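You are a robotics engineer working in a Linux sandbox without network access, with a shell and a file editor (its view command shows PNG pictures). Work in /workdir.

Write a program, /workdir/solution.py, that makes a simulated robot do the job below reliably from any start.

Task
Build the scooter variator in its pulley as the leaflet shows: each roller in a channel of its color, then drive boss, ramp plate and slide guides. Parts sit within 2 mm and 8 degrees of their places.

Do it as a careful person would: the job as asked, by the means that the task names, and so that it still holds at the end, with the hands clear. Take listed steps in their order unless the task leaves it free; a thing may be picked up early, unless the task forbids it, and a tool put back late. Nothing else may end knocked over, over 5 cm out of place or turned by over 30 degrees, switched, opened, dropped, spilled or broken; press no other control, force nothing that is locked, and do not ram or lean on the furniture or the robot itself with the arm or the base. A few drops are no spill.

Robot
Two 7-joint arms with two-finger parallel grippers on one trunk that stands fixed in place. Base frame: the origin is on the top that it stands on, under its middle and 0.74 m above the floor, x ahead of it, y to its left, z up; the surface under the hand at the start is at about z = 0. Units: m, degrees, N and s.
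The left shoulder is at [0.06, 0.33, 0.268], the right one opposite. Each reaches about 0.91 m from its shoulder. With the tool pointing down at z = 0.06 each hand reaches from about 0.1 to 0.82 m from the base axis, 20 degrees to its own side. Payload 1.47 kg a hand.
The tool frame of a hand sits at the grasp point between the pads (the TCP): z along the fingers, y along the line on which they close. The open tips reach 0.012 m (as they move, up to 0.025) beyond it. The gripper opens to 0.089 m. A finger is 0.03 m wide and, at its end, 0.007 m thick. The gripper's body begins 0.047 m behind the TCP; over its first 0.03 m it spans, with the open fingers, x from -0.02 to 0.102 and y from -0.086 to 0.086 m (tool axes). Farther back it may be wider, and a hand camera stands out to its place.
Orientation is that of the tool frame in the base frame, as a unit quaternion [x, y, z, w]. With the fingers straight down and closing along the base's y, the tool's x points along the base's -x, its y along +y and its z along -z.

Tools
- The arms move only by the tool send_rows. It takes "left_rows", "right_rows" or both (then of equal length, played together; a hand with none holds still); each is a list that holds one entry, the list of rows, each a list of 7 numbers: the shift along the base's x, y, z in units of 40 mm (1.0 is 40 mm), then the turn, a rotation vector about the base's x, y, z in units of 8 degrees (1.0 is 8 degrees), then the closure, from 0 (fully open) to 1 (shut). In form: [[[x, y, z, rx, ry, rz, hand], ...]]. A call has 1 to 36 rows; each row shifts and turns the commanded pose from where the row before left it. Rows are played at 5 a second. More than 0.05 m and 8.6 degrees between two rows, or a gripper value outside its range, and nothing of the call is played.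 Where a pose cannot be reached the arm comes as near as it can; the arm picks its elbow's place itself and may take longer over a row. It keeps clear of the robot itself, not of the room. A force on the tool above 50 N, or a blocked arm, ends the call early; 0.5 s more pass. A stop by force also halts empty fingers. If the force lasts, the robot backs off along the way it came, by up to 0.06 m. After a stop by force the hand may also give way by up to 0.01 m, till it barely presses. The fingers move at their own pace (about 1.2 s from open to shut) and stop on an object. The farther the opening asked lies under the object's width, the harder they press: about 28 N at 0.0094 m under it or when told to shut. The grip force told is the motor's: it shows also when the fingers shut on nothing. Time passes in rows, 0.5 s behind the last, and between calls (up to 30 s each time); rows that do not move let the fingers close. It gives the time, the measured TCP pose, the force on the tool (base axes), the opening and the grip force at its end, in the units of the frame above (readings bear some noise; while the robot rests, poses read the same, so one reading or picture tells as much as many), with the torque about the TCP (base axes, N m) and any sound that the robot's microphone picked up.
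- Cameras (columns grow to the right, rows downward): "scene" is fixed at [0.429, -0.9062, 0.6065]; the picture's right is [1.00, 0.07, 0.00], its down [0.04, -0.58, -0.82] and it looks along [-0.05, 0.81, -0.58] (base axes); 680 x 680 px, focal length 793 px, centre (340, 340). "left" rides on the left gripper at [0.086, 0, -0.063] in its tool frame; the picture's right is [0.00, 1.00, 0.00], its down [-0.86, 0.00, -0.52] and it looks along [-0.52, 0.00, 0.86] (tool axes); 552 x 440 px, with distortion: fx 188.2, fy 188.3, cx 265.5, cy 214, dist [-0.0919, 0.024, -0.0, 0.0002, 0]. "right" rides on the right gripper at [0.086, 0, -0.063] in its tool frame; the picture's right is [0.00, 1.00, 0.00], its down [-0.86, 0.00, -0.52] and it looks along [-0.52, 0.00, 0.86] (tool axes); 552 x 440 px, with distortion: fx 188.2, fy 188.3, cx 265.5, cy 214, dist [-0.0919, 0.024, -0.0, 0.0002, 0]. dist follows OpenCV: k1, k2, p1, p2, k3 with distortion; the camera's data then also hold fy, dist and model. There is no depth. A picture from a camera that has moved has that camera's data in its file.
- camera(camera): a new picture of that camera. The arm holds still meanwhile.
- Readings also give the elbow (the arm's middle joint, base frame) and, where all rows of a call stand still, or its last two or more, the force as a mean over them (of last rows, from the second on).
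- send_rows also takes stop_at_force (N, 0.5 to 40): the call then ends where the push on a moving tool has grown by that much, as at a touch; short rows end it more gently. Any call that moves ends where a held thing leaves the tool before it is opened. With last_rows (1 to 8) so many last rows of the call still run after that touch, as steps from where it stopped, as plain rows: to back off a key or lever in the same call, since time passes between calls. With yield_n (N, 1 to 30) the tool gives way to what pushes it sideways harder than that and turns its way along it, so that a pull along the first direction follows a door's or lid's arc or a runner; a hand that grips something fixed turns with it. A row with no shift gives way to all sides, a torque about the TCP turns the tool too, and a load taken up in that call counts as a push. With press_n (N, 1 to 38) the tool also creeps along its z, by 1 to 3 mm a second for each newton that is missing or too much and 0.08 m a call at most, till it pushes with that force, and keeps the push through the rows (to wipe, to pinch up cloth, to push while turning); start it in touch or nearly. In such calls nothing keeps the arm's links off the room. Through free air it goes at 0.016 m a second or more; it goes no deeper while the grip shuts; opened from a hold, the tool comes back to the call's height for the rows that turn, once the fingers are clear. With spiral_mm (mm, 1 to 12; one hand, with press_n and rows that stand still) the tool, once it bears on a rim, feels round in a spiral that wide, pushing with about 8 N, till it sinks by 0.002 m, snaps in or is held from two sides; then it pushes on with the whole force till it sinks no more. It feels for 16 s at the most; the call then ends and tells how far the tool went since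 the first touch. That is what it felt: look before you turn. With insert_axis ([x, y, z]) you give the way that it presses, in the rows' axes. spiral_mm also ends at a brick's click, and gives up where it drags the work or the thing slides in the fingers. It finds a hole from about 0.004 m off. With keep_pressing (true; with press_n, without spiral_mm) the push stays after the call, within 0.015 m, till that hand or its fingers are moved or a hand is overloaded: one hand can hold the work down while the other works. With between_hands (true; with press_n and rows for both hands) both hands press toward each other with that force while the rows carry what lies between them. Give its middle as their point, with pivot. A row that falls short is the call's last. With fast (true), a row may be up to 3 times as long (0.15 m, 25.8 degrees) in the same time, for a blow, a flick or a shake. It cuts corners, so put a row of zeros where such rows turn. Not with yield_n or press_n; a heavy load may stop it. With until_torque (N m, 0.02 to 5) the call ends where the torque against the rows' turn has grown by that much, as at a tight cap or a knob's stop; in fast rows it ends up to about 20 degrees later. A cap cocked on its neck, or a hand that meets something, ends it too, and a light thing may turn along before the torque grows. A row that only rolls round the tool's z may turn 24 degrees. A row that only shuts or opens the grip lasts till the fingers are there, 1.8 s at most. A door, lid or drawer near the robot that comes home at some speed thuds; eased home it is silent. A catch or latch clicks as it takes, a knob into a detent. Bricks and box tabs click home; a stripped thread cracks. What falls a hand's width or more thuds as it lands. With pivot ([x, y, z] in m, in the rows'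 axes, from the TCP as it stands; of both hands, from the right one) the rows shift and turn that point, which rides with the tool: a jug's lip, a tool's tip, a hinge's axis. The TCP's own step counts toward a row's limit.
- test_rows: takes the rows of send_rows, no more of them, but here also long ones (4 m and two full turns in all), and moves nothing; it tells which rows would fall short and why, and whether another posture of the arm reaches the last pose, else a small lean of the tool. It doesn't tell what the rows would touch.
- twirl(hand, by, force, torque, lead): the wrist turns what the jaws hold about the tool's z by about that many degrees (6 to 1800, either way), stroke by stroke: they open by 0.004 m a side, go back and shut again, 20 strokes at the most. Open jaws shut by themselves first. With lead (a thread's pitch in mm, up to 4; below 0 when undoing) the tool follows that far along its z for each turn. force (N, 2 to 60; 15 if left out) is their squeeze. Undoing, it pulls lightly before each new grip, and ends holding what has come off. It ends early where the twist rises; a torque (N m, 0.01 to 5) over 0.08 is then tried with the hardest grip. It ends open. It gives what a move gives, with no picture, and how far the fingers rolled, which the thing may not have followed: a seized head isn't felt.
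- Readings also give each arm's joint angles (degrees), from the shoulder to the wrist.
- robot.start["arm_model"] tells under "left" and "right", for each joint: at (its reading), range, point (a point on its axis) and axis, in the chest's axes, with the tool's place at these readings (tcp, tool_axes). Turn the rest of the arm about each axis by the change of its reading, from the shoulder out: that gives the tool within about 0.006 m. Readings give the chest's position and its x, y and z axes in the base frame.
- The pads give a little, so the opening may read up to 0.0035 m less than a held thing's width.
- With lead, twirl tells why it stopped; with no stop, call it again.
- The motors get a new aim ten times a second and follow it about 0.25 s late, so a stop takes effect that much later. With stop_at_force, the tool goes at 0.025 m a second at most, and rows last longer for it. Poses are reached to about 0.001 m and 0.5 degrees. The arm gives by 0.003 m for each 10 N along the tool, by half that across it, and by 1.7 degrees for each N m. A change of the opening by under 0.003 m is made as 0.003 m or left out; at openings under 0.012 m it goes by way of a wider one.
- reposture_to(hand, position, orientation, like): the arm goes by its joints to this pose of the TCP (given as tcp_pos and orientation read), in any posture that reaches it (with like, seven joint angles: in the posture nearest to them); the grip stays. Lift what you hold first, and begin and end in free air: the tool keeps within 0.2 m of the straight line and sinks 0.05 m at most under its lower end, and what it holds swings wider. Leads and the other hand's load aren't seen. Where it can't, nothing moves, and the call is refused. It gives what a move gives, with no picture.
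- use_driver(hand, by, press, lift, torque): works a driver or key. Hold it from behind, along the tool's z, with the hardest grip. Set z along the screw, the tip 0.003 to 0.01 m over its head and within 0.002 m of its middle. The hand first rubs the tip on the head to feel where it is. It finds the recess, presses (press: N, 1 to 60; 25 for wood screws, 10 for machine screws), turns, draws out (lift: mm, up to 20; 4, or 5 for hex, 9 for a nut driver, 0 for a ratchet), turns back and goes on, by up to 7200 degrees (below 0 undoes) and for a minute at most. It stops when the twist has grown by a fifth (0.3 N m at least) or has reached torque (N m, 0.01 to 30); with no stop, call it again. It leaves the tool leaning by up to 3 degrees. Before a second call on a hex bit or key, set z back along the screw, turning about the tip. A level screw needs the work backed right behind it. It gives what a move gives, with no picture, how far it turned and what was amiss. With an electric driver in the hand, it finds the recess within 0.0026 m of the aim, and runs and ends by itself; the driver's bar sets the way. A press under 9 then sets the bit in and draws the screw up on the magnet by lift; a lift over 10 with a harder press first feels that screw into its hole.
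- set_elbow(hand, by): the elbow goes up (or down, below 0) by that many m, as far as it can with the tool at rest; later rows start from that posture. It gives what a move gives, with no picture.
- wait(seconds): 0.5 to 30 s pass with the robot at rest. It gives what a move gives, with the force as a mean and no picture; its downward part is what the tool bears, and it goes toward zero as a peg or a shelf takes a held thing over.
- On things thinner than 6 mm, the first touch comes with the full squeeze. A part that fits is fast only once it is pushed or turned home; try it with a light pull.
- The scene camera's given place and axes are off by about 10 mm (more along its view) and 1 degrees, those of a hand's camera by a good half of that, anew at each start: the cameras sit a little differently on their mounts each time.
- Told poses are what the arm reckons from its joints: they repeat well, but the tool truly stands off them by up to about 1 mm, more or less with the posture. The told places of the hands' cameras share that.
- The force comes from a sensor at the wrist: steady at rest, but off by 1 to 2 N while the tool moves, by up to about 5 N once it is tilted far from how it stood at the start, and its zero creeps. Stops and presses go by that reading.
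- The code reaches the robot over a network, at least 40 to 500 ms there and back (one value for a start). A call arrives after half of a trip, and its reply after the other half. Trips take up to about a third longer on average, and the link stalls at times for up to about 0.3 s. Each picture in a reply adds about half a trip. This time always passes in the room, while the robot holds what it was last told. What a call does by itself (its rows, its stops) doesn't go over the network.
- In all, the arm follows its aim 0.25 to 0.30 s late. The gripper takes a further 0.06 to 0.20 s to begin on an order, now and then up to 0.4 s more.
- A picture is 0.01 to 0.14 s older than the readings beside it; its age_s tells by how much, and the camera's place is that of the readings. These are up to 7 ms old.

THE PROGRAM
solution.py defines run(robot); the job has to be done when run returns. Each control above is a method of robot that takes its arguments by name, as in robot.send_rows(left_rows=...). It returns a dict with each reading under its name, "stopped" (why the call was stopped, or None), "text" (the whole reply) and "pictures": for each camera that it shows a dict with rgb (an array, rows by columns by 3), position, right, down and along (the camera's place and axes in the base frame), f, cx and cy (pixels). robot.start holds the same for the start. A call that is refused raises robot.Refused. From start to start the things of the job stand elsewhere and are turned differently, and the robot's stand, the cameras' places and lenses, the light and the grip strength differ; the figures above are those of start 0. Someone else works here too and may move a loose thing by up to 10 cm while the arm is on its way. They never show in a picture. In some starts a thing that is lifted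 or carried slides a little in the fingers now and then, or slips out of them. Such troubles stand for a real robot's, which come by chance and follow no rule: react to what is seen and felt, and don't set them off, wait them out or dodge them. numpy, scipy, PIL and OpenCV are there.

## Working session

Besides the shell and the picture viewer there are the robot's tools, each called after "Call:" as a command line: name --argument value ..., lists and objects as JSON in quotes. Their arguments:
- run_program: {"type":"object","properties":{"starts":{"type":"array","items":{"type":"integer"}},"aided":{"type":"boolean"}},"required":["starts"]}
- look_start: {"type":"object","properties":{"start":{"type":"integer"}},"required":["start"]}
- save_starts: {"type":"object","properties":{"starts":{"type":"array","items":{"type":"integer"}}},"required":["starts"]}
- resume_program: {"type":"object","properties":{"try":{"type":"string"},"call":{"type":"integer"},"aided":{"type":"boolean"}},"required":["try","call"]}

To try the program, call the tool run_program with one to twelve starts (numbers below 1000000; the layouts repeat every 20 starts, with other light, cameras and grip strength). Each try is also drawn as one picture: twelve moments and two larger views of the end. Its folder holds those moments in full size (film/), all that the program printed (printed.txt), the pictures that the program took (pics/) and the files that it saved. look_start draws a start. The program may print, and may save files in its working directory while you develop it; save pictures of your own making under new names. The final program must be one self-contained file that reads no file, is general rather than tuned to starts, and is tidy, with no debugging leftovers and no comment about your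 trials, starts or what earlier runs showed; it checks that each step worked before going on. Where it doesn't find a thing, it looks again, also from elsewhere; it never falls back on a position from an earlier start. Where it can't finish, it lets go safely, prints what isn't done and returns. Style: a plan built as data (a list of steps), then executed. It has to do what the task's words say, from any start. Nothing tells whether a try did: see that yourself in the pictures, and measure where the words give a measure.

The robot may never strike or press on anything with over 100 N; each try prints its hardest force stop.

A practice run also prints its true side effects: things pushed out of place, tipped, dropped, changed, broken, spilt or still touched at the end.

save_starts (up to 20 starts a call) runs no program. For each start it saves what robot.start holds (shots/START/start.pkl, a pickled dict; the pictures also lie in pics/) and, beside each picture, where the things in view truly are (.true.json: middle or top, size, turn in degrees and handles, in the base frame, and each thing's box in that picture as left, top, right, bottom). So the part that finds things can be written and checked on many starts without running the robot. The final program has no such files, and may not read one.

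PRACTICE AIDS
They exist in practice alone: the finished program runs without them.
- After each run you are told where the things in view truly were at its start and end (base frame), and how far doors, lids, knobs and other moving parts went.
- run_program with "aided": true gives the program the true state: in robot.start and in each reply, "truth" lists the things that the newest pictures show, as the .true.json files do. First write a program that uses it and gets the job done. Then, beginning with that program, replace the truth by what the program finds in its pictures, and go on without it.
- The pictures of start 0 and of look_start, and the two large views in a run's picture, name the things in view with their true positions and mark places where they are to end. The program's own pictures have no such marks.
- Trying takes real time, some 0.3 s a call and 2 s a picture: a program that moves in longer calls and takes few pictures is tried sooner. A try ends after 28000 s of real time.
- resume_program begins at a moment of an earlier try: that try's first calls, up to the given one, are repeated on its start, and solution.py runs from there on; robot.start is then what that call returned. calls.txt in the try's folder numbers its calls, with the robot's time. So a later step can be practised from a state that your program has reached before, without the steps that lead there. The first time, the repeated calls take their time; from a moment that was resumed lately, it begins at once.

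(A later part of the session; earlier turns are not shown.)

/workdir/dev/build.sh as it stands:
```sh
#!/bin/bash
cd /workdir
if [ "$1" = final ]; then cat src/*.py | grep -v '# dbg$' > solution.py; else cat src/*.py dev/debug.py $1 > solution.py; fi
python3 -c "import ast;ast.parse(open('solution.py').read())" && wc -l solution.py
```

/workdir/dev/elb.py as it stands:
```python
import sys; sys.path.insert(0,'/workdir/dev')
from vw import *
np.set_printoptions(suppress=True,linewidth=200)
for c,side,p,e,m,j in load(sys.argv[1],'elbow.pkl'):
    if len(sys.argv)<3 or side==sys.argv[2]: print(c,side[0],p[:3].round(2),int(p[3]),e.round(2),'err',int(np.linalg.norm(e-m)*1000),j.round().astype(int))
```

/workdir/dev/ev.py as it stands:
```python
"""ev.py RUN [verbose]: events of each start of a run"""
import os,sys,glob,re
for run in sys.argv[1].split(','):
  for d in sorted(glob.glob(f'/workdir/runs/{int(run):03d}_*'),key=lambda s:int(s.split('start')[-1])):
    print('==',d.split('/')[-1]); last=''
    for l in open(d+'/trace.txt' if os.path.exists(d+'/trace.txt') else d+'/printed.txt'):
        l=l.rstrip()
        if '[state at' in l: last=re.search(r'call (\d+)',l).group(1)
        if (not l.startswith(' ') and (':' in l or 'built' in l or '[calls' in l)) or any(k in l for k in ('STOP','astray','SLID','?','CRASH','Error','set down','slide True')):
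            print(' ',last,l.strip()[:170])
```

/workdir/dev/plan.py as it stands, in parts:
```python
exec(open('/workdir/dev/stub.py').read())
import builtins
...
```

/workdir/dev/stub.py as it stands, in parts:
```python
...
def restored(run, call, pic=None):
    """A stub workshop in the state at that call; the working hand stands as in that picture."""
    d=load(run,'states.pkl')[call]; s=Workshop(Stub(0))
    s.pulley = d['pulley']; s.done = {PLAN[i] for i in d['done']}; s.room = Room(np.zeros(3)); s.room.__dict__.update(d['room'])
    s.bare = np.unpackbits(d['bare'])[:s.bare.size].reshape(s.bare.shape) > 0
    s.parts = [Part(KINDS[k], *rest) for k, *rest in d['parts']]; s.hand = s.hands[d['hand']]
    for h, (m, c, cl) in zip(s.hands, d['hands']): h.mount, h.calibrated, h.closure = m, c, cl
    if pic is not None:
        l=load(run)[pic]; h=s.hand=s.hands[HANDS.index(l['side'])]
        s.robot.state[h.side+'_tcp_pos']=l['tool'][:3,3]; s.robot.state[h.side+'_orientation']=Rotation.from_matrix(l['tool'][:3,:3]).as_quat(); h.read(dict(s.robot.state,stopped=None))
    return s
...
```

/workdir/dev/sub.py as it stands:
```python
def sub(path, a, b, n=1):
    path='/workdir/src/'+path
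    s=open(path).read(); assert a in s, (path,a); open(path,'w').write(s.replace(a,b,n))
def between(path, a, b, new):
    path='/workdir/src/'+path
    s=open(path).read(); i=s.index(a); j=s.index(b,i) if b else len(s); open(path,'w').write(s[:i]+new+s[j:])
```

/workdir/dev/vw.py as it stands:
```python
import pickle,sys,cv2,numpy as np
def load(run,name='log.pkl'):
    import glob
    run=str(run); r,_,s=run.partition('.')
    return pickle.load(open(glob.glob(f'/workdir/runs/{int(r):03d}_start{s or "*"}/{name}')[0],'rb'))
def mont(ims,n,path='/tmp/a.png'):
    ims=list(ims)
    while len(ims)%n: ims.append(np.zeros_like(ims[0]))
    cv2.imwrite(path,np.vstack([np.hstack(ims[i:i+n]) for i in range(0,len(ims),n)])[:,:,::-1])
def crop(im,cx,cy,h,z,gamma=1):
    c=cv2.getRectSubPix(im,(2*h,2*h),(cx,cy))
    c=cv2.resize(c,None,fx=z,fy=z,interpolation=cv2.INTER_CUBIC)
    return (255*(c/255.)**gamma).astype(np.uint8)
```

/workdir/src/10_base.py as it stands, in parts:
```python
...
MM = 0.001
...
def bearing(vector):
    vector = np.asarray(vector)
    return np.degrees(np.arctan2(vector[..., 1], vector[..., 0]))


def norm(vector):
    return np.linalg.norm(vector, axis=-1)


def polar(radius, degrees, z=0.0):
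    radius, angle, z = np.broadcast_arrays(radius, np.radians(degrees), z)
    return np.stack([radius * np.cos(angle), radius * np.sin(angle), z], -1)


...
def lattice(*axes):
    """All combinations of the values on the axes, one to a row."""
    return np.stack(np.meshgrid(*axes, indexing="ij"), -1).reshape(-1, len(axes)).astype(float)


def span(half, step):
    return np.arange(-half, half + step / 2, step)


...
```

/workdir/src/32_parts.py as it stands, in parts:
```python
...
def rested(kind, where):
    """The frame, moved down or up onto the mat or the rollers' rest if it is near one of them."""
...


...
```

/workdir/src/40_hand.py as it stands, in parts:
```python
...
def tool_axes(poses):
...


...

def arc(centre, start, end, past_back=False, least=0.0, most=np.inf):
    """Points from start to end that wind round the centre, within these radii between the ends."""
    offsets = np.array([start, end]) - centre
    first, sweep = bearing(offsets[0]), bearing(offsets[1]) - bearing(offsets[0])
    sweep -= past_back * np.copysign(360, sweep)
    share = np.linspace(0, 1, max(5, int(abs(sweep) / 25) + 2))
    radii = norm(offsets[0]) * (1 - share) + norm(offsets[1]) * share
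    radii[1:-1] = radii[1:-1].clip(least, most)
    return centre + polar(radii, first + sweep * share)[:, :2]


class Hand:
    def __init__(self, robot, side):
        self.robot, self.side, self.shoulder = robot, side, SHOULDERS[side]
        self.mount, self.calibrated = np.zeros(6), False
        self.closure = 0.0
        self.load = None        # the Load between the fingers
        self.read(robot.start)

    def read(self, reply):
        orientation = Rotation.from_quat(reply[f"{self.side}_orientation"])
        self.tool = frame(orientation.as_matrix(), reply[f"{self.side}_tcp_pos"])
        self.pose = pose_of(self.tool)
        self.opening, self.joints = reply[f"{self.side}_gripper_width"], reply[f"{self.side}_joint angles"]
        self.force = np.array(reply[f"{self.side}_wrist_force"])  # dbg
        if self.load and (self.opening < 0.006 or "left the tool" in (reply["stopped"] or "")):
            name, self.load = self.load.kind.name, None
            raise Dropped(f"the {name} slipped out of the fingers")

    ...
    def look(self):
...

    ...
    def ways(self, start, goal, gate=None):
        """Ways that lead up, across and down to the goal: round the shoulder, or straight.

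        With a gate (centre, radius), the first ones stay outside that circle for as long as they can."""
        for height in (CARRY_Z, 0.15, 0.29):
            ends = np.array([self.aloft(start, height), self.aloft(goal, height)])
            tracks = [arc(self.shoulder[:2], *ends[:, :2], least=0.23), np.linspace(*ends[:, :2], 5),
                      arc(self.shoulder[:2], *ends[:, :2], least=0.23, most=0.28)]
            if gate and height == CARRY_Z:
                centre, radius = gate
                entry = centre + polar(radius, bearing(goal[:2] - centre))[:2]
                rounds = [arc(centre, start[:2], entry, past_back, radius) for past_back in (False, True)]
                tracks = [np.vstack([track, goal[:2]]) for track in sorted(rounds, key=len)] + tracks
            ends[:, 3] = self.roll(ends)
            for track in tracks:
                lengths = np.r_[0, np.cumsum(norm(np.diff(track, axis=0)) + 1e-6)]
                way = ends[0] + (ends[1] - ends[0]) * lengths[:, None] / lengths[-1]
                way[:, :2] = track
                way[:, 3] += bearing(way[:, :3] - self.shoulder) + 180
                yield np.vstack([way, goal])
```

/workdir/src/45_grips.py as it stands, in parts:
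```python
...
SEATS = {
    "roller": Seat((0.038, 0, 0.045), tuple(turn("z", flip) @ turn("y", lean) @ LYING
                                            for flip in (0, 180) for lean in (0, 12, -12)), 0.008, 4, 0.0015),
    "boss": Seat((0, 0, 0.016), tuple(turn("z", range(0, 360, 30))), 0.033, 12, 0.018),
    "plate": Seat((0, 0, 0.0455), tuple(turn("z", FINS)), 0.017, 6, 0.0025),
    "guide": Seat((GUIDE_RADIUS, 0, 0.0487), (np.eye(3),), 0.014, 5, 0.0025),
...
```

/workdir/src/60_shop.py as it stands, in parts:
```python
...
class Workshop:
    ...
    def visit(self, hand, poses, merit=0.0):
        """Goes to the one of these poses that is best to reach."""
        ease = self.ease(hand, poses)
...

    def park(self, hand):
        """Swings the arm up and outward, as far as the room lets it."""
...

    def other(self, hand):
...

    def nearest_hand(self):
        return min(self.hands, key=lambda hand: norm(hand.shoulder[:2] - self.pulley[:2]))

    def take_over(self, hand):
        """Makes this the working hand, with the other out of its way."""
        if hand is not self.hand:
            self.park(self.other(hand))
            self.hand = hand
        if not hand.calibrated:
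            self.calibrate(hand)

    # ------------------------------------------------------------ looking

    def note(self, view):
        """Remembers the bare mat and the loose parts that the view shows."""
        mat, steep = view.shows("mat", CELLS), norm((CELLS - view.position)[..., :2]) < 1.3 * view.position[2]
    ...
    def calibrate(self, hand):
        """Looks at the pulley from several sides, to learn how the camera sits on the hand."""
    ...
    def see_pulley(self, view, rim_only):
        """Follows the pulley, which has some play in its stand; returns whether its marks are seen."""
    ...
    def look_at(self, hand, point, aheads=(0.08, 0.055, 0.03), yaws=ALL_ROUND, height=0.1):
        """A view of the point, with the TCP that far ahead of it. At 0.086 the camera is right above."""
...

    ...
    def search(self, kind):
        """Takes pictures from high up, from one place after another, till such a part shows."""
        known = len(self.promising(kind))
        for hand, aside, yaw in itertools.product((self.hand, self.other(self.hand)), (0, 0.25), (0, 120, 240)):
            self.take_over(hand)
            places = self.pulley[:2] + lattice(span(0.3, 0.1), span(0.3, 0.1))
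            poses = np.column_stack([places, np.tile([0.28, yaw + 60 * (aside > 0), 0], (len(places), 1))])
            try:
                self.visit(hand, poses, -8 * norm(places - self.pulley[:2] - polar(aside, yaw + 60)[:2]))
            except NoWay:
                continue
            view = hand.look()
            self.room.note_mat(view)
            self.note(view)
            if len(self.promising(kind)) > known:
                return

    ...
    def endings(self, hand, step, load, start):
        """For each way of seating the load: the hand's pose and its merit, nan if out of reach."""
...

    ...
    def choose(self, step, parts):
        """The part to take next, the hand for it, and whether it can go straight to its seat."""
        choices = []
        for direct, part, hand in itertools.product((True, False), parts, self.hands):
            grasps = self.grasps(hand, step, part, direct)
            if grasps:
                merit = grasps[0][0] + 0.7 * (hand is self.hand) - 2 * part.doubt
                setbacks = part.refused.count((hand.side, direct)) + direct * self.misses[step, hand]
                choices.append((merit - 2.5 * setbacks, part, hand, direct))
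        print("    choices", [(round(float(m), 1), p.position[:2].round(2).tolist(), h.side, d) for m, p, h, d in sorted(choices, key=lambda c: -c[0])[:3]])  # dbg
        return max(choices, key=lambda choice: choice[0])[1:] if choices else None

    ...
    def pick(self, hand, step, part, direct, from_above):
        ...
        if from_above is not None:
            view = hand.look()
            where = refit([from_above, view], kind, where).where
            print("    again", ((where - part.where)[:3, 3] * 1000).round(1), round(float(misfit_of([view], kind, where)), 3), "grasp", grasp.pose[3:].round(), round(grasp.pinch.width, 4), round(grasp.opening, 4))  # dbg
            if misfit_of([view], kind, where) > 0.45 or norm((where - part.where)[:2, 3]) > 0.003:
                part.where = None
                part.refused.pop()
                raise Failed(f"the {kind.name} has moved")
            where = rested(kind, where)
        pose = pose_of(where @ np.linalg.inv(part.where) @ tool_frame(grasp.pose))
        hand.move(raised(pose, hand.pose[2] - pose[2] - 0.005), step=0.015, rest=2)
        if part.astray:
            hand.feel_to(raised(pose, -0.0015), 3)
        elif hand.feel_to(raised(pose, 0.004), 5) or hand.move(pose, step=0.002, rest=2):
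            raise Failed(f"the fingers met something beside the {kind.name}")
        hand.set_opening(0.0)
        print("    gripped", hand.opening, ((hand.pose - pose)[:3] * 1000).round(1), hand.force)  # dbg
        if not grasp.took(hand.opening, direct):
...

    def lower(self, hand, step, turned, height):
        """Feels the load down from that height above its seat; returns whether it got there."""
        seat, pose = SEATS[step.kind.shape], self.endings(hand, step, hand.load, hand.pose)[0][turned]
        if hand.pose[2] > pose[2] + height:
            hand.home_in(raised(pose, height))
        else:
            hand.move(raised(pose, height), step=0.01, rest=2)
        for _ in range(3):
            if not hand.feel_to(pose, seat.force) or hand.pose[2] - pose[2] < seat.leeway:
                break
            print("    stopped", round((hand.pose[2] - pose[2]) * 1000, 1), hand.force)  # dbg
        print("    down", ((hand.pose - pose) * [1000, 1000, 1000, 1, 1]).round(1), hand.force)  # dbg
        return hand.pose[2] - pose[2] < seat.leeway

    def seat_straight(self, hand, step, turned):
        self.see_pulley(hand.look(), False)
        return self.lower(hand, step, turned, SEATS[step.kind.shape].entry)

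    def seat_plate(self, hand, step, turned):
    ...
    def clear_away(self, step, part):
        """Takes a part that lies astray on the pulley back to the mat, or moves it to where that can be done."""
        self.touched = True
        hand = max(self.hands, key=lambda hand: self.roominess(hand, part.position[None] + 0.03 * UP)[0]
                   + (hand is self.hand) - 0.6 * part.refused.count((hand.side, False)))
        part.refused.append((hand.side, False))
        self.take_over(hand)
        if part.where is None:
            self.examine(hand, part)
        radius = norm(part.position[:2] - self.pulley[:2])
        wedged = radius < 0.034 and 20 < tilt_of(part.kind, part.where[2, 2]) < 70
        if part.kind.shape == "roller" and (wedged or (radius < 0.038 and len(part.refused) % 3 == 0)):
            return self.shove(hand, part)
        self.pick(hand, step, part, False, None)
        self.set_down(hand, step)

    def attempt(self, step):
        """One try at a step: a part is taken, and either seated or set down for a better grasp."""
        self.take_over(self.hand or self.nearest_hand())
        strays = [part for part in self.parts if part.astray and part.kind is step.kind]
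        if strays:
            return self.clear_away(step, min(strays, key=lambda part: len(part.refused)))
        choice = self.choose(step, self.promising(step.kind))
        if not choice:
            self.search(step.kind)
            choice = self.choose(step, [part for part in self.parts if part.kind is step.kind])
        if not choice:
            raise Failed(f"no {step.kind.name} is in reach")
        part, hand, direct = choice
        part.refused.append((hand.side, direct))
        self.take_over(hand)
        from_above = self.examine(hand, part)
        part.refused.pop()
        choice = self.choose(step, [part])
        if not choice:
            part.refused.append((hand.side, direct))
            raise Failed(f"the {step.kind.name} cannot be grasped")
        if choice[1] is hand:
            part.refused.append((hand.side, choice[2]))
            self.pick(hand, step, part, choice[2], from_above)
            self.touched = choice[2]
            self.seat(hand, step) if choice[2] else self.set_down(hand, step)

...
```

View /workdir/runs/039_start20/film.png

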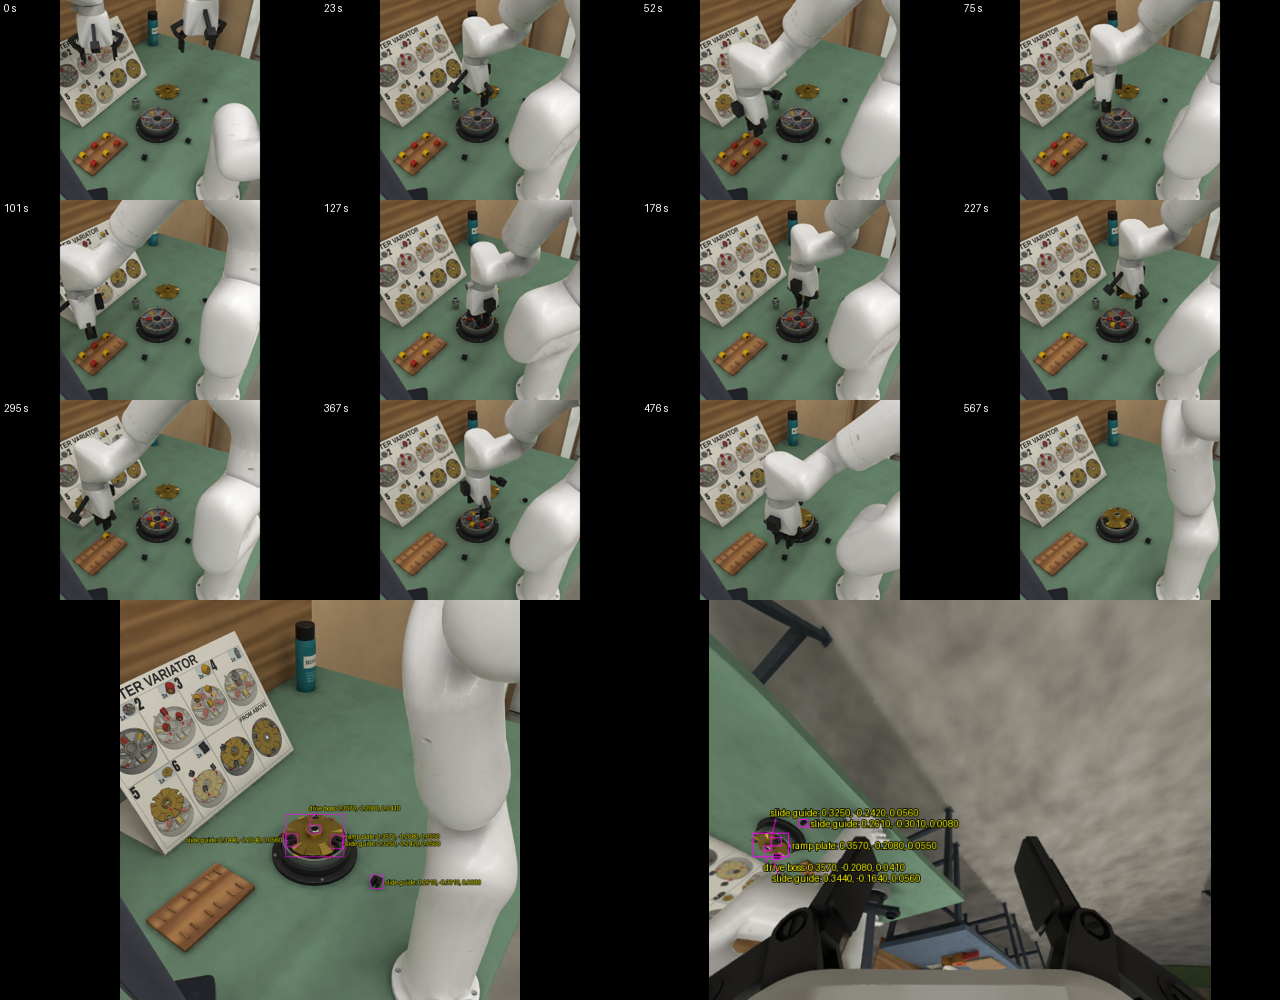

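```bash
cd /workdir; python3 - <<'E'
exec(open('dev/sub.py').read())
sub('40_hand.py',"""            tracks = [arc(self.shoulder[:2], *ends[:, :2], least=0.23), np.linspace(*ends[:, :2], 5),
                      arc(self.shoulder[:2], *ends[:, :2], least=0.23, most=0.28)]
""","""            wide, close, tight = (arc(self.shoulder[:2], *ends[:, :2], False, *radii)
                                  for radii in ((0.23, np.inf), (0.23, 0.28), (0.17, 0.17)))
            tracks = [wide, np.linspace(*ends[:, :2], 5), close] + [tight] * (height > 0.2)
""")
sub('40_hand.py',"def arc(centre, start, end, past_back=False, least=0.0, most=np.inf):","def arc(centre, start, end, past_back, least, most=np.inf):")
sub('40_hand.py',"""        self.mount, self.calibrated = np.zeros(6), False
""","""        self.mount, self.calibrated = np.zeros(6), False
        self.setbacks = 0       # how often it has failed to take over the work
""")
sub('60_shop.py',"""        if hand is not self.hand:
            self.park(self.other(hand))
            self.hand = hand
        if not hand.calibrated:
            self.calibrate(hand)
""","""        try:
            if hand is not self.hand:
                self.park(self.other(hand))
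                self.hand = hand
            if not hand.calibrated:
                self.calibrate(hand)
        except Failed:
            hand.setbacks += 1
            raise
""")
sub('60_shop.py',"""    def nearest_hand(self):
        return min(self.hands, key=lambda hand: norm(hand.shoulder[:2] - self.pulley[:2]))

""","")
sub('60_shop.py',"""        self.take_over(self.hand or self.nearest_hand())
""","""        if not any(hand.calibrated for hand in self.hands):
            self.take_over(min(self.hands, key=lambda hand: hand.setbacks + norm(hand.shoulder[:2] - self.pulley[:2])))
""")
sub('60_shop.py',"direct * self.misses[step, hand]\n","direct * self.misses[step, hand] + hand.setbacks\n")
sub('60_shop.py',"""+ (hand is self.hand) - 0.6 * part.refused.count((hand.side, False)))""","""+ (hand is self.hand) - 0.6 * part.refused.count((hand.side, False)) - hand.setbacks)""")
sub('60_shop.py',"""            self.take_over(hand)
            places = self.pulley[:2] + lattice(span(0.3, 0.1), span(0.3, 0.1))
            poses = np.column_stack([places, np.tile([0.28, yaw + 60 * (aside > 0), 0], (len(places), 1))])
            try:
                self.visit(hand, poses, -8 * norm(places - self.pulley[:2] - polar(aside, yaw + 60)[:2]))
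            except NoWay:
                continue
""","""            places = self.pulley[:2] + lattice(span(0.3, 0.1), span(0.3, 0.1))
            poses = np.column_stack([places, np.tile([0.28, yaw + 60 * (aside > 0), 0], (len(places), 1))])
            try:
                self.take_over(hand)
                self.visit(hand, poses, -8 * norm(places - self.pulley[:2] - polar(aside, yaw + 60)[:2]))
            except Failed:
                continue
""")
sub('60_shop.py',"""            where = rested(kind, where)
""","""            where[2, 3] = part.where[2, 3]
            where = rested(kind, where)
""")
sub('60_shop.py',"""    def lower(self, hand, step, turned, height):
        \"\"\"Feels the load down from that height above its seat; returns whether it got there.\"\"\"
        seat, pose = SEATS[step.kind.shape], self.endings(hand, step, hand.load, hand.pose)[0][turned]
""","""    def lower(self, hand, step, turned, height, aside=0.0):
        \"\"\"Feels the load down from that height above its seat; returns whether it got there.\"\"\"
        seat, pose = SEATS[step.kind.shape], self.endings(hand, step, hand.load, hand.pose)[0][turned]
        pose[:3] += aside * tool_axes(pose)[:, 1]
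""")
sub('60_shop.py',"""        self.see_pulley(hand.look(), False)
        return self.lower(hand, step, turned, SEATS[step.kind.shape].entry)
""","""        \"\"\"Lowers a roller or the boss; where it meets an edge, again a little to either side.\"\"\"
        for aside in (0, MM, -MM):
            self.see_pulley(hand.look(), False)
            if self.lower(hand, step, turned, SEATS[step.kind.shape].entry, aside):
                return True
        return False
""")
E
cat > /tmp/t.py <<'E'
exec(open('/workdir/dev/stub.py').read())
import builtins; _p=builtins.print
print=lambda *a,**k:None
for d in sorted(glob.glob('/workdir/runs/03[89]_*')):
    run=d.split('/')[-1].replace('_start','.').lstrip('0')
    S=load(run,'states.pkl')
    if not S: continue
    out=[]
    for call in (min(S),):
        s=restored(run,call)
        E=load(run,'elbow.pkl')
        for h in s.hands:
            e=[e for e in E if e[1]==h.side][1]
            s.robot.state[h.side+'_tcp_pos']=e[2][:3]; s.robot.state[h.side+'_orientation']=Rotation.from_matrix(tool_axes(e[2])).as_quat(); s.robot.state[h.side+'_joint angles']=[0]*7; h.read(dict(s.robot.state,stopped=None)); h.closure=0
        for h in s.hands:
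            for rep in range(2):
                try:
                    s.park(h); o='%s park %d/%.2f'%(h.side[0],bearing(h.pose[:3]-h.shoulder)*np.sign(h.shoulder[1]),norm((h.pose[:3]-h.shoulder)[:2]))
                    s.look_at(h,s.pulley,[0.055],height=0.11); o+=' ok'
                except Failed as e: o+=' FAIL'
                out.append(o)
    _p(run,out)
E
python3 /tmp/t.py
```

```text
38.20 ['l park 119/0.25 ok', 'l park 119/0.25 ok', 'r park 119/0.40 ok', 'r park 119/0.40 ok']
38.25 ['l park 0/0.25 ok', 'l park 0/0.25 ok', 'r park 119/0.40 ok', 'r park 119/0.40 ok']
38.27 ['l park 119/0.40 ok', 'l park 119/0.40 ok', 'r park 119/0.40 ok', 'r park 119/0.40 ok']
38.28 ['l park 119/0.40 ok', 'l park 119/0.40 ok', 'r park -29/0.40 ok', 'r park -29/0.40 ok']
38.29 ['l park 119/0.40 ok', 'l park 119/0.40 ok', 'r park -14/0.40 ok', 'r park -14/0.40 ok']
38.35 ['l park 119/0.40 ok', 'l park 119/0.40 ok', 'r park 119/0.40 ok', 'r park 119/0.40 ok']
38.39 ['l park 119/0.40 ok', 'l park 119/0.40 ok', 'r park 119/0.40 ok', 'r park 119/0.40 ok']
39.20 ['l park 119/0.40 ok', 'l park 119/0.40 ok', 'r park 119/0.40 ok', 'r park 119/0.40 ok']
39.21 ['l park 119/0.40 ok', 'l park 119/0.40 ok', 'r park 119/0.40 ok', 'r park 119/0.40 ok']
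39.22 ['l park 119/0.40 ok', 'l park 119/0.40 ok', 'r park 119/0.40 ok', 'r park 119/0.40 ok']
39.23 ['l park 119/0.40 ok', 'l park 119/0.40 ok', 'r park 119/0.40 ok', 'r park 119/0.40 ok']
39.32 ['l park 119/0.40 ok', 'l park 119/0.40 ok', 'r park 119/0.40 ok', 'r park 119/0.40 ok']
39.33 ['l park -29/0.40 ok', 'l park -29/0.40 ok', 'r park 119/0.40 ok', 'r park 119/0.40 ok']
39.34 ['l park 119/0.40 ok', 'l park 119/0.40 ok', 'r park 119/0.40 ok', 'r park 119/0.40 ok']
39.37 ['l park 119/0.40 ok', 'l park 119/0.40 ok', 'r park 119/0.40 ok', 'r park 119/0.40 ok']
```

```bash
cd /workdir; dev/build.sh
```

```text
1994 solution.py
```

Call:
run_program --starts '[20,48,53,36,24,26,30,31]' --aided true

```text
start 20: the program ran to its end; ended at 652 s after 468 calls; force stops 0; side effects: none; picture: runs/040_start20/film.png
truly, at the start (base frame, m): red roller middle [0.218, 0.021, 0.02], turned -48.0 degrees; yellow roller middle [0.253, -0.018, 0.02], turned -48.0 degrees; red roller middle [0.288, -0.056, 0.02], turned -48.0 degrees; yellow roller middle [0.258, 0.057, 0.02], turned -48.0 degrees; red roller middle [0.293, 0.019, 0.02], turned -48.0 degrees; yellow roller middle [0.328, -0.02, 0.02], turned -48.0 degrees; drive boss middle [0.48, -0.143, 0.025], turned 144.0 degrees; ramp plate middle [0.562, -0.293, 0.01], turned -159.0 degrees; slide guide middle [0.22, -0.14, 0.008], turned 153.0 degrees; slide guide middle [0.261, -0.301, 0.008], turned 139.0 degrees; slide guide middle [0.463, -0.434, 0.008], turned -175.0 degrees; leaflet middle [0.622, -0.009, 0.133], turned -44.0 degrees; variator pulley middle [0.357, -0.209, 0.035], turned -45.0 degrees; roller rest middle [0.273, 0.0, 0.007], turned -48.0 degrees
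truly, at the end (base frame, m): drive boss middle [0.358, -0.208, 0.041], turned 128.0 degrees; ramp plate middle [0.358, -0.208, 0.055], turned -166.0 degrees; slide guide middle [0.325, -0.24, 0.056], turned -136.0 degrees; slide guide middle [0.401, -0.221, 0.056], turned -16.0 degrees; slide guide middle [0.346, -0.164, 0.056], turned 103.0 degrees; variator pulley middle [0.358, -0.209, 0.035], turned -46.0 degrees; roller rest middle [0.273, 0.0, 0.007], turned -48.0 degrees; leaflet middle [0.622, -0.009, 0.133], turned -44.0 degrees
The variator is built.

start 48: the program ran to its end; ended at 938 s after 554 calls; force stops 0; side effects: none; picture: runs/040_start48/film.png
truly, at the start (base frame, m): red roller middle [0.432, 0.569, 0.02], turned -114.0 degrees; yellow roller middle [0.411, 0.521, 0.02], turned -114.0 degrees; red roller middle [0.39, 0.474, 0.02], turned -114.0 degrees; yellow roller middle [0.481, 0.547, 0.02], turned -114.0 degrees; red roller middle [0.461, 0.5, 0.02], turned -114.0 degrees; yellow roller middle [0.44, 0.452, 0.02], turned -114.0 degrees; drive boss middle [0.121, -0.037, 0.025], turned 113.0 degrees; ramp plate middle [0.212, 0.133, 0.01], turned -27.0 degrees; slide guide middle [0.11, 0.064, 0.008], turned 84.0 degrees; slide guide middle [0.171, 0.388, 0.008], turned 73.0 degrees; slide guide middle [0.392, 0.13, 0.008], turned -49.0 degrees; leaflet middle [0.509, 0.013, 0.133], turned -135.0 degrees; roller rest middle [0.436, 0.51, 0.007], turned -114.0 degrees; variator pulley middle [0.357, 0.279, 0.035], turned -135.0 degrees
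truly, at the end (base frame, m): red roller middle [0.35, 0.307, 0.036], turned -75.0 degrees; yellow roller middle [0.378, 0.3, 0.036], turned -135.0 degrees; drive boss middle [0.357, 0.279, 0.041], turned -172.0 degrees; ramp plate middle [0.357, 0.279, 0.055], turned -14.0 degrees; slide guide middle [0.346, 0.234, 0.056], turned -105.0 degrees; slide guide middle [0.401, 0.292, 0.056], turned 16.0 degrees; slide guide middle [0.325, 0.311, 0.056], turned 135.0 degrees; variator pulley middle [0.357, 0.279, 0.035], turned -135.0 degrees; roller rest middle [0.436, 0.51, 0.007], turned -114.0 degrees; leaflet middle [0.509, 0.013, 0.133], turned -135.0 degrees; belt cleaner can middle [0.255, -0.396, 0.095], turned -121.0 degrees
The variator is built.

start 53: the program ran to its end; ended at 791 s after 556 calls; force stops 0; side effects: none; picture: runs/040_start53/film.png
truly, at the start (base frame, m): red roller middle [0.072, -0.144, 0.02], turned -53.0 degrees; yellow roller middle [0.104, -0.185, 0.02], turned -53.0 degrees; red roller middle [0.135, -0.226, 0.02], turned -53.0 degrees; yellow roller middle [0.115, -0.111, 0.02], turned -53.0 degrees; red roller middle [0.147, -0.152, 0.02], turned -53.0 degrees; yellow roller middle [0.178, -0.194, 0.02], turned -53.0 degrees; drive boss middle [0.526, -0.246, 0.025], turned -26.0 degrees; ramp plate middle [0.522, -0.407, 0.01], turned -7.0 degrees; slide guide middle [0.489, -0.522, 0.008], turned -81.0 degrees; slide guide middle [0.275, -0.449, 0.008], turned 172.0 degrees; slide guide middle [0.328, -0.574, 0.008], turned -160.0 degrees; leaflet middle [0.614, -0.107, 0.133], turned -50.0 degrees; variator pulley middle [0.357, -0.279, 0.035], turned -45.0 degrees
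truly, at the end (base frame, m): red roller middle [0.329, -0.287, 0.036], turned 16.0 degrees; yellow roller middle [0.385, -0.271, 0.036], turned -162.0 degrees; red roller middle [0.378, -0.299, 0.036], turned -44.0 degrees; yellow roller middle [0.336, -0.259, 0.036], turned -44.0 degrees; red roller middle [0.364, -0.251, 0.036], turned -104.0 degrees; yellow roller middle [0.35, -0.307, 0.036], turned -104.0 degrees; drive boss middle [0.357, -0.279, 0.041], turned -40.0 degrees; ramp plate middle [0.357, -0.279, 0.055], turned -44.0 degrees; slide guide middle [0.344, -0.235, 0.056], turned 106.0 degrees; slide guide middle [0.401, -0.29, 0.056], turned -15.0 degrees; slide guide middle [0.325, -0.312, 0.056], turned -134.0 degrees; variator pulley middle [0.357, -0.279, 0.035], turned -44.0 degrees; leaflet middle [0.614, -0.107, 0.133], turned -50.0 degrees; roller rest middle [0.126, -0.169, 0.007], turned -53.0 degrees
The variator is built.

start 36: the program ran to its end; ended at 690 s after 489 calls; force stops 0; side effects: none; picture: runs/040_start36/film.png
truly, at the start (base frame, m): red roller middle [0.114, -0.082, 0.02], turned -66.0 degrees; yellow roller middle [0.136, -0.129, 0.02], turned -66.0 degrees; red roller middle [0.157, -0.177, 0.02], turned -66.0 degrees; yellow roller middle [0.164, -0.06, 0.02], turned -66.0 degrees; red roller middle [0.185, -0.107, 0.02], turned -66.0 degrees; yellow roller middle [0.206, -0.155, 0.02], turned -66.0 degrees; drive boss middle [0.488, -0.675, 0.025], turned -176.0 degrees; ramp plate middle [0.489, -0.41, 0.01], turned 128.0 degrees; slide guide middle [0.217, -0.38, 0.008], turned 33.0 degrees; slide guide middle [0.633, -0.332, 0.008], turned 172.0 degrees; slide guide middle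 [0.633, -0.465, 0.008], turned -128.0 degrees; leaflet middle [0.461, -0.1, 0.133], turned -48.0 degrees; variator pulley middle [0.357, -0.279, 0.035], turned -45.0 degrees; roller rest middle [0.161, -0.119, 0.007], turned -66.0 degrees
truly, at the end (base frame, m): red roller middle [0.375, -0.302, 0.036], turned 129.0 degrees; yellow roller middle [0.386, -0.275, 0.036], turned -171.0 degrees; red roller middle [0.367, -0.253, 0.036], turned -111.0 degrees; yellow roller middle [0.339, -0.257, 0.036], turned 129.0 degrees; red roller middle [0.329, -0.285, 0.036], turned -171.0 degrees; yellow roller middle [0.347, -0.307, 0.036], turned -111.0 degrees; drive boss middle [0.357, -0.279, 0.041], turned -136.0 degrees; ramp plate middle [0.357, -0.279, 0.055], turned -171.0 degrees; slide guide middle [0.4, -0.296, 0.056], turned -20.0 degrees; slide guide middle [0.321, -0.309, 0.056], turned -140.0 degrees; slide guide middle [0.349, -0.234, 0.056], turned 99.0 degrees; variator pulley middle [0.357, -0.28, 0.035], turned -51.0 degrees; leaflet middle [0.461, -0.1, 0.133], turned -48.0 degrees; roller rest middle [0.161, -0.119, 0.007], turned -66.0 degrees
The variator is built.

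start 24: the program ran to its end; ended at 772 s after 521 calls; force stops 0; side effects: none; picture: runs/040_start24/film.png
truly, at the start (base frame, m): red roller middle [0.196, 0.397, 0.02], turned -73.0 degrees; yellow roller middle [0.211, 0.348, 0.02], turned -73.0 degrees; red roller middle [0.227, 0.298, 0.02], turned -73.0 degrees; yellow roller middle [0.247, 0.413, 0.02], turned -73.0 degrees; red roller middle [0.263, 0.364, 0.02], turned -73.0 degrees; yellow roller middle [0.278, 0.314, 0.02], turned -73.0 degrees; drive boss middle [0.215, -0.177, 0.025], turned 13.0 degrees; ramp plate middle [0.128, -0.044, 0.01], turned 108.0 degrees; slide guide middle [0.422, 0.237, 0.008], turned -110.0 degrees; slide guide middle [0.152, 0.111, 0.008], turned -99.0 degrees; slide guide middle [0.233, -0.003, 0.008], turned 24.0 degrees; leaflet middle [0.584, 0.168, 0.133], turned -97.0 degrees; variator pulley middle [0.255, 0.15, 0.035], turned -90.0 degrees
truly, at the end (base frame, m): drive boss middle [0.256, 0.15, 0.041], turned 41.0 degrees; ramp plate middle [0.255, 0.15, 0.055], turned 149.0 degrees; slide guide middle [0.278, 0.109, 0.056], turned -61.0 degrees; slide guide middle [0.209, 0.151, 0.056], turned 178.0 degrees; slide guide middle [0.28, 0.189, 0.056], turned 58.0 degrees; variator pulley middle [0.256, 0.15, 0.035], turned -92.0 degrees; roller rest middle [0.237, 0.355, 0.007], turned -73.0 degrees; leaflet middle [0.584, 0.168, 0.133], turned -97.0 degrees
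The variator is built.

start 26: the program ran to its end; ended at 858 s after 519 calls; force stops 0; side effects: none; picture: runs/040_start26/film.png
truly, at the start (base frame, m): red roller middle [0.225, 0.348, 0.02], turned -87.0 degrees; yellow roller middle [0.227, 0.296, 0.02], turned -87.0 degrees; red roller middle [0.23, 0.244, 0.02], turned -87.0 degrees; yellow roller middle [0.279, 0.35, 0.02], turned -87.0 degrees; red roller middle [0.281, 0.299, 0.02], turned -87.0 degrees; yellow roller middle [0.284, 0.247, 0.02], turned -87.0 degrees; drive boss middle [0.091, 0.163, 0.025], turned 152.0 degrees; ramp plate middle [0.27, -0.165, 0.01], turned 91.0 degrees; slide guide middle [0.316, -0.046, 0.008], turned 146.0 degrees; slide guide middle [0.342, 0.102, 0.008], turned -87.0 degrees; slide guide middle [0.098, 0.028, 0.008], turned -52.0 degrees; leaflet middle [0.528, 0.024, 0.133], turned -81.0 degrees; roller rest middle [0.254, 0.297, 0.007], turned -87.0 degrees; variator pulley middle [0.205, 0.1, 0.035], turned -90.0 degrees
truly, at the end (base frame, m): drive boss middle [0.205, 0.1, 0.041], turned -145.0 degrees; ramp plate middle [0.205, 0.1, 0.055], turned 150.0 degrees; slide guide middle [0.228, 0.141, 0.056], turned 61.0 degrees; slide guide middle [0.158, 0.101, 0.056], turned -179.0 degrees; slide guide middle [0.228, 0.061, 0.056], turned -60.0 degrees; variator pulley middle [0.205, 0.101, 0.035], turned -90.0 degrees; roller rest middle [0.254, 0.297, 0.007], turned -87.0 degrees; leaflet middle [0.528, 0.024, 0.133], turned -81.0 degrees
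The variator is built.

start 30: the program ran to its end; ended at 556 s after 435 calls; force stops 0; side effects: none; picture: runs/040_start30/film.png
truly, at the start (base frame, m): red roller middle [0.316, 0.417, 0.02], turned -106.0 degrees; yellow roller middle [0.302, 0.367, 0.02], turned -106.0 degrees; red roller middle [0.287, 0.317, 0.02], turned -106.0 degrees; yellow roller middle [0.368, 0.402, 0.02], turned -106.0 degrees; red roller middle [0.354, 0.352, 0.02], turned -106.0 degrees; yellow roller middle [0.339, 0.302, 0.02], turned -106.0 degrees; drive boss middle [0.421, 0.181, 0.025], turned 178.0 degrees; ramp plate middle [0.385, -0.177, 0.01], turned 11.0 degrees; slide guide middle [0.398, 0.046, 0.008], turned -16.0 degrees; slide guide middle [0.162, -0.129, 0.008], turned -151.0 degrees; slide guide middle [0.313, 0.028, 0.008], turned -66.0 degrees; leaflet middle [0.617, 0.094, 0.133], turned -89.0 degrees; variator pulley middle [0.305, 0.15, 0.035], turned -90.0 degrees; roller rest middle [0.328, 0.359, 0.007], turned -106.0 degrees
truly, at the end (base frame, m): red roller middle [0.28, 0.164, 0.036], turned 152.0 degrees; yellow roller middle [0.305, 0.179, 0.036], turned 91.0 degrees; drive boss middle [0.305, 0.15, 0.041], turned 178.0 degrees; ramp plate middle [0.305, 0.15, 0.055], turned 31.0 degrees; slide guide middle [0.327, 0.19, 0.056], turned 60.0 degrees; slide guide middle [0.328, 0.11, 0.056], turned -59.0 degrees; slide guide middle [0.259, 0.149, 0.056], turned -179.0 degrees; variator pulley middle [0.305, 0.15, 0.035], turned -89.0 degrees; roller rest middle [0.328, 0.359, 0.007], turned -106.0 degrees; leaflet middle [0.617, 0.094, 0.133], turned -89.0 degrees
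The variator is built.

start 31: the program ran to its end; ended at 779 s after 490 calls; force stops 0; side effects: none; picture: runs/040_start31/film.png
truly, at the start (base frame, m): red roller middle [0.252, 0.398, 0.02], turned -63.0 degrees; yellow roller middle [0.275, 0.352, 0.02], turned -63.0 degrees; red roller middle [0.299, 0.306, 0.02], turned -63.0 degrees; yellow roller middle [0.3, 0.423, 0.02], turned -63.0 degrees; red roller middle [0.323, 0.376, 0.02], turned -63.0 degrees; yellow roller middle [0.347, 0.33, 0.02], turned -63.0 degrees; drive boss middle [0.099, -0.034, 0.025], turned -3.0 degrees; ramp plate middle [0.307, -0.105, 0.01], turned -23.0 degrees; slide guide middle [0.169, 0.038, 0.008], turned 47.0 degrees; slide guide middle [0.191, -0.176, 0.008], turned 177.0 degrees; slide guide middle [0.342, 0.112, 0.008], turned -127.0 degrees; leaflet middle [0.505, 0.051, 0.133], turned -88.0 degrees; roller rest middle [0.3, 0.364, 0.007], turned -63.0 degrees; variator pulley middle [0.205, 0.15, 0.035], turned -90.0 degrees
truly, at the end (base frame, m): drive boss middle [0.204, 0.15, 0.041], turned 30.0 degrees; ramp plate middle [0.204, 0.15, 0.055], turned 33.0 degrees; slide guide middle [0.226, 0.191, 0.056], turned 63.0 degrees; slide guide middle [0.159, 0.148, 0.056], turned -178.0 degrees; slide guide middle [0.229, 0.112, 0.056], turned -58.0 degrees; variator pulley middle [0.205, 0.15, 0.035], turned -87.0 degrees; leaflet middle [0.505, 0.051, 0.133], turned -88.0 degrees; roller rest middle [0.3, 0.364, 0.007], turned -63.0 degrees
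The variator is built.
```

```bash
cd /workdir; cp -r src /tmp/src_040; python3 dev/ev.py 40 | cut -c1-170 | grep -v "boss?" | grep -v built | grep -v "\[calls" | awk '{k=$0; sub(/^ *[0-9]* /,"",k); if (k!=p) print; p=k}' | head -120; grep -c stopped runs/040*/trace.txt; python3 dev/elb.py 40.20 left | head -30
```

```text
== 040_start20
== 040_start24
== 040_start26
  73 [pic 15 seat_straight] held [-1.  -0.1  2.5] tilt 90 SLID
  212 [pic 35 seat_straight] held [-1.3 -0.   2.5] tilt 91 SLID
  244 [call 269 STOP] stopped in row 1 (left hand): the held thing left the tool; the commanded pose is now the measured one
  244 drive boss: the drive boss slipped out of the fingers
  437 set down [  0.183  -0.07    0.034 180.    -24.   ] [-0.1 -0.2 -0.1]
== 040_start30
  200 roller? [1.   0.67 0.  ]
== 040_start31
== 040_start36
  328 set down [  0.66   -0.407   0.033  90.    -24.   ] [ 0.3 -0.4  0. ]
  404 set down [  0.303  -0.435   0.033 150.    -24.   ] [-0.5 -0.2  0.2]
== 040_start48
  417 set down [  0.266   0.477   0.033 300.    -24.   ] [-0.4 -0.5  0.2]
  445 set down [  0.285   0.509   0.027 150.     54.   ] [-0.4  0.4  0.3]
  471 set down [  0.311   0.54    0.027 300.     54.   ] [-0.3  0.  -0.6]
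== 040_start53
  113 [pic 25 seat_straight] held [-2.3  0.3  1.6] tilt 89 SLID
  181 yellow roller at 180 degrees: the yellow roller is not where it was seen
  382 [pic 65 seat_guide] held [-0.8  0.3  2.3] tilt 0 SLID
  431 [call 451 STOP] stopped in row 5 (right hand): the held thing left the tool; the commanded pose is now the measured one
  431 slide guide at 270 degrees: the slide guide slipped out of the fingers
  475 set down [  0.329  -0.462   0.029 150.      0.   ] [-0.1 -0.5 -0.2]
runs/040_start20/trace.txt:3
runs/040_start24/trace.txt:0
runs/040_start26/trace.txt:3
runs/040_start30/trace.txt:0
runs/040_start31/trace.txt:2
runs/040_start36/trace.txt:1
runs/040_start48/trace.txt:2
runs/040_start53/trace.txt:4
0 l [ 0.46 -0.03  0.26] 0 [0.16 0.27 0.54] err 25 [  19   14   26   96   -7   72 -133]
1 l [ 0.46 -0.03  0.26] 44 [0.16 0.27 0.54] err 21 [ 23  14  22  96  -6  72 -89]
6 l [0.32 0.15 0.32] 69 [-0.05  0.35  0.54] err 47 [ 17 -33  14 131   8  80 -83]
7 l [0.23 0.34 0.33] 113 [-0.17  0.33  0.45] err 15 [  0 -62  -2 144  -2  98 -68]
8 l [0.15 0.47 0.34] 173 [-0.16  0.23  0.44] err 128 [-28 -64 -12 142 -11 102 -43]
9 l [0.02 0.52 0.35] -135 [-0.11  0.15  0.44] err 217 [-51 -64 -22 137 -21 105 -23]
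10 l [0.02 0.52 0.35] -135 [-0.02  0.12  0.46] err 129 [-72 -59 -15 138 -13 100 -37]
11 l [-0.14  0.68  0.36] -105 [0.01 0.28 0.56] err 70 [-72 -20 -39 110 -13  86 -33]
12 l [-0.14  0.68  0.36] -105 [0.06 0.3  0.56] err 14 [-109  -16   -9  111   -2   84  -43]
388 l [0.04 0.5  0.35] -139 [0.09 0.1  0.46] err 5 [-97 -61   0 140   0 100 -57]
389 l [0.17 0.45 0.34] 163 [-0.01  0.1   0.44] err 102 [-71 -64  10 142  10 101 -82]
390 l [0.23 0.32 0.33] 106 [-0.12  0.14  0.42] err 211 [ -44  -70   19  142   18  105 -106]
391 l [0.23 0.32 0.33] 106 [-0.15  0.21  0.43] err 134 [-28 -66  13 143  12 101 -94]
392 l [0.24 0.14 0.32] 57 [-0.15  0.27  0.47] err 210 [  -9  -56   33  135   27   95 -109]
393 l [0.24 0.14 0.32] 57 [-0.11  0.37  0.51] err 97 [ 19 -46  18 137  13  87 -91]
394 l [ 0.37 -0.15  0.31] 28 [0.17 0.23 0.52] err 43 [ 29  22  37  80 -13  82 -86]
395 l [ 0.37 -0.15  0.31] 28 [0.14 0.21 0.53] err 1 [ 57  18   0  80   0  81 -95]
396 l [ 0.4  -0.21  0.11] 21 [0.18 0.14 0.46] err 2 [  57   39    1   81   -1   60 -100]
399 l [ 0.33 -0.18  0.14] 67 [0.13 0.17 0.51] err 8 [ 67  25  -5  98   2  57 -52]
402 l [ 0.37 -0.24  0.12] 118 [0.15 0.11 0.45] err 26 [ 71  44 -14  74  10  64  -6]
405 l [ 0.37 -0.17  0.15] 172 [0.12 0.15 0.5 ] err 46 [ 80  30 -26  94  15  60  40]
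406 l [ 0.37 -0.17  0.14] 172 [0.16 0.18 0.5 ] err 1 [57 27  1 95  0 58 50]
409 l [ 0.33 -0.23  0.12] -144 [0.14 0.14 0.48] err 9 [68 35 -5 87  3 58 98]
412 l [ 0.31 -0.23  0.11] 167 [0.15 0.14 0.48] err 7 [62 34  4 90 -3 56 55]
413 l [ 0.29 -0.23  0.1 ] 119 [0.16 0.16 0.49] err 27 [56 33 14 93 -9 55 13]
414 l [ 0.28 -0.22  0.1 ] 79 [0.17 0.16 0.49] err 43 [ 51  33  21  95 -14  54 -23]
415 l [ 0.28 -0.22  0.1 ] 79 [0.14 0.15 0.49] err 4 [ 67  31   2  96  -2  53 -30]
418 l [ 0.26 -0.3   0.1 ] 79 [0.14 0.1  0.43] err 6 [ 70  46   3  72  -3  63 -27]
420 l [ 0.26 -0.3   0.1 ] 79 [0.14 0.1  0.44] err 6 [ 70  46   3  72  -3  62 -27]
422 l [ 0.26 -0.3   0.1 ] 19 [0.16 0.1  0.43] err 29 [ 62  47  15  72 -12  63 -82]
```

```bash
cd /workdir; sed -n '/state at call 417/,/state at call 49[0-9]/p' runs/040_start48/trace.txt | cut -c1-200; grep -A3 -B2 stopped runs/040_start20/trace.txt runs/040_start53/trace.txt| cut -c19-150
```

```text
    [state at call 417, cpu 46]
    choices [(-1.0, [0.17, 0.39], 'left', False), (-3.3, [0.17, 0.39], 'right', False)]
    [pic 71 examine]
    [pic 72 examine]
    hypotheses [(0, 0.088), (0, 0.085), (0, 0.125), (1, 0.1), (1, 0.132), (1, 0.101), (1, 0.133), (1, 0.195)]
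    tilted 2.3 0.079
    examined [171.4 386.8   9.4] 0.0 [171.6 387.1  -2.2] 72.7 up [0. 0. 1.] 0.085
    choices [(-0.9, [0.17, 0.39], 'left', False), (-1.7, [0.17, 0.39], 'right', False)]
    [pic 73 pick]
    again [0.1 0.  1. ] 0.05 grasp [253. -22.] 0.017 0.031
    gripped 0.0172 [-0.5  0.2  0.2] [ 0.3 -0.9 -0.1]
    set down [  0.266   0.477   0.033 300.    -24.   ] [-0.4 -0.5  0.2]
slide guide at 270 degrees
    [state at call 445, cpu 48]
    choices [(4.7, [0.27, 0.47], 'left', True), (1.0, [0.27, 0.47], 'left', False), (-1.3, [0.27, 0.47], 'right', False)]
    [pic 74 examine]
    [pic 75 examine]
    hypotheses [(0, 0.098), (0, 0.132), (0, 0.1), (1, 0.087), (1, 0.136), (1, 0.084), (3, 0.19), (5, 0.196), (2, 0.201)]
    tilted 1.8 0.086
    examined [270.8 466.9   7.6] 0.3 [270.8 467.4  17.8] 120.4 up [ 0.  0. -1.] 0.084
    choices [(-7.2, [0.27, 0.47], 'left', False), (-9.4, [0.27, 0.47], 'right', False)]
    [pic 76 pick]
    again [ 0.   0.1 -2.1] 0.214 grasp [120. -22.] 0.017 0.031
    gripped 0.0168 [ 0.6 -0.5  1.4] [-1.2 -2.1  4.3]
    set down [  0.285   0.509   0.027 150.     54.   ] [-0.4  0.4  0.3]
slide guide at 270 degrees
    [state at call 471, cpu 51]
    choices [(4.7, [0.3, 0.5], 'left', True), (1.0, [0.3, 0.5], 'left', False), (-1.8, [0.3, 0.5], 'right', False)]
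    [pic 77 examine]
    [pic 78 examine]
    hypotheses [(0, 0.193), (0, 0.194), (0, 0.207), (5, 0.131), (4, 0.127), (5, 0.133), (4, 0.126), (2, 0.191), (2, 0.197), (5, 0.175)]
    tilted 4.6 0.118
    examined [301.2 499.1   6.8] 0.0 [308.3 495.4   6.1] 150.3 up [-1.  0.  0.] 0.126
    choices [(-1.2, [0.3, 0.5], 'left', False)]
    [pic 79 pick]
    again [ 0.1 -0.1 -0. ] 0.093 grasp [-30. -22.] 0.017 0.031
    gripped 0.0168 [-0.4  0.1 -0.5] [ 0.4 -0.9 -0.2]
    set down [  0.311   0.54    0.027 300.     54.   ] [-0.3  0.  -0.6]
slide guide at 270 degrees
    [state at call 498, cpu 54]
race.txt-    [pic 15 seat_straight] held [-0.6  0.3 -0.2] tilt 90
race.txt-    pulley [-0.19 -0.49  0.01 -0.01] 115.0
race.txt:    stopped 2.6 [-0.6  0.1 -0.2]
race.txt-    down [ 0.5  0.3  0.8 -0.4  0.2] [ 0.1  0.  -0.6]
race.txt-    [pic 16 review]
race.txt-    pulley [ 0.07 -0.32  1.82 -0.19] 134.0

race.txt-    [pic 30 seat_straight] held [-0.5 -0.  -0.4] tilt 89
race.txt-    pulley [ 0.42 -0.22  0.01  0.17] 107.0
race.txt:    stopped 3.0 [-0.2 -0.4 -0.2]
race.txt-    down [ 0.5  1.1  0.2  0.3 -0.2] [-0.2 -0.3 -0.3]
race.txt-    [pic 31 review]
race.txt-    pulley [-0.78 -0.31 -1.39 -0.11] 122.0

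race.txt-    [pic 35 seat_straight] held [-0.1 -0.  -0.1] tilt 90
race.txt-    pulley [-0.45 -0.42  0.04  0.24] 53.0
race.txt:    stopped 2.6 [ 0.1 -0.1 -0.5]
race.txt-    down [ 0.5 -0.4  0.2  0.   0.3] [ 0.1  0.5 -0.1]
race.txt-    [pic 36 review]
race.txt-    pulley [ 1.16 -0.27 -2.72 -0.29] 120.0

race.txt-    pulley [-0.27 -0.14  0.    0.25] 25.0
race.txt-    plate 49 -8.13 [-0.5 -1.4 -0. ] 72.2
race.txt:    stopped 14.0 [ 0.1  0.  -2.1]
race.txt:    stopped 14.3 [ 0.2 -0.1 -2. ]
race.txt:    stopped 14.2 [ 0.  -0.1 -2.1]
race.txt-    down [ 1.2 -0.4 14.2 -0.1 -0.1] [ 0.  -0.1 -2.1]
race.txt-    [pic 52 seat_plate] held [-2.  -0.5  0.2] tilt 1
race.txt-    pulley [-0.04  0.27 -0.04  0.01] 26.0

race.txt-    again [0.  0.  0.5] 0.105 grasp [263.   0.] 0.015 0.029
race.txt-    gripped 0.0148 [ 0.1  0.  -0. ] [0.  0.  0.5]
race.txt:    [call 451 STOP] stopped in row 5 (right hand): the held thing left the tool; the commanded pose is now the measured one
race.txt-slide guide at 270 degrees: the slide guide slipped out of the fingers
race.txt-    [pic 74 free_hand]
race.txt-    [pic 75 review] plate r0.0 z55 tilt0 yaw0; guide r45.9 z56 tilt0 yaw0; guide r45.3 z56 tilt0 yaw0;
```

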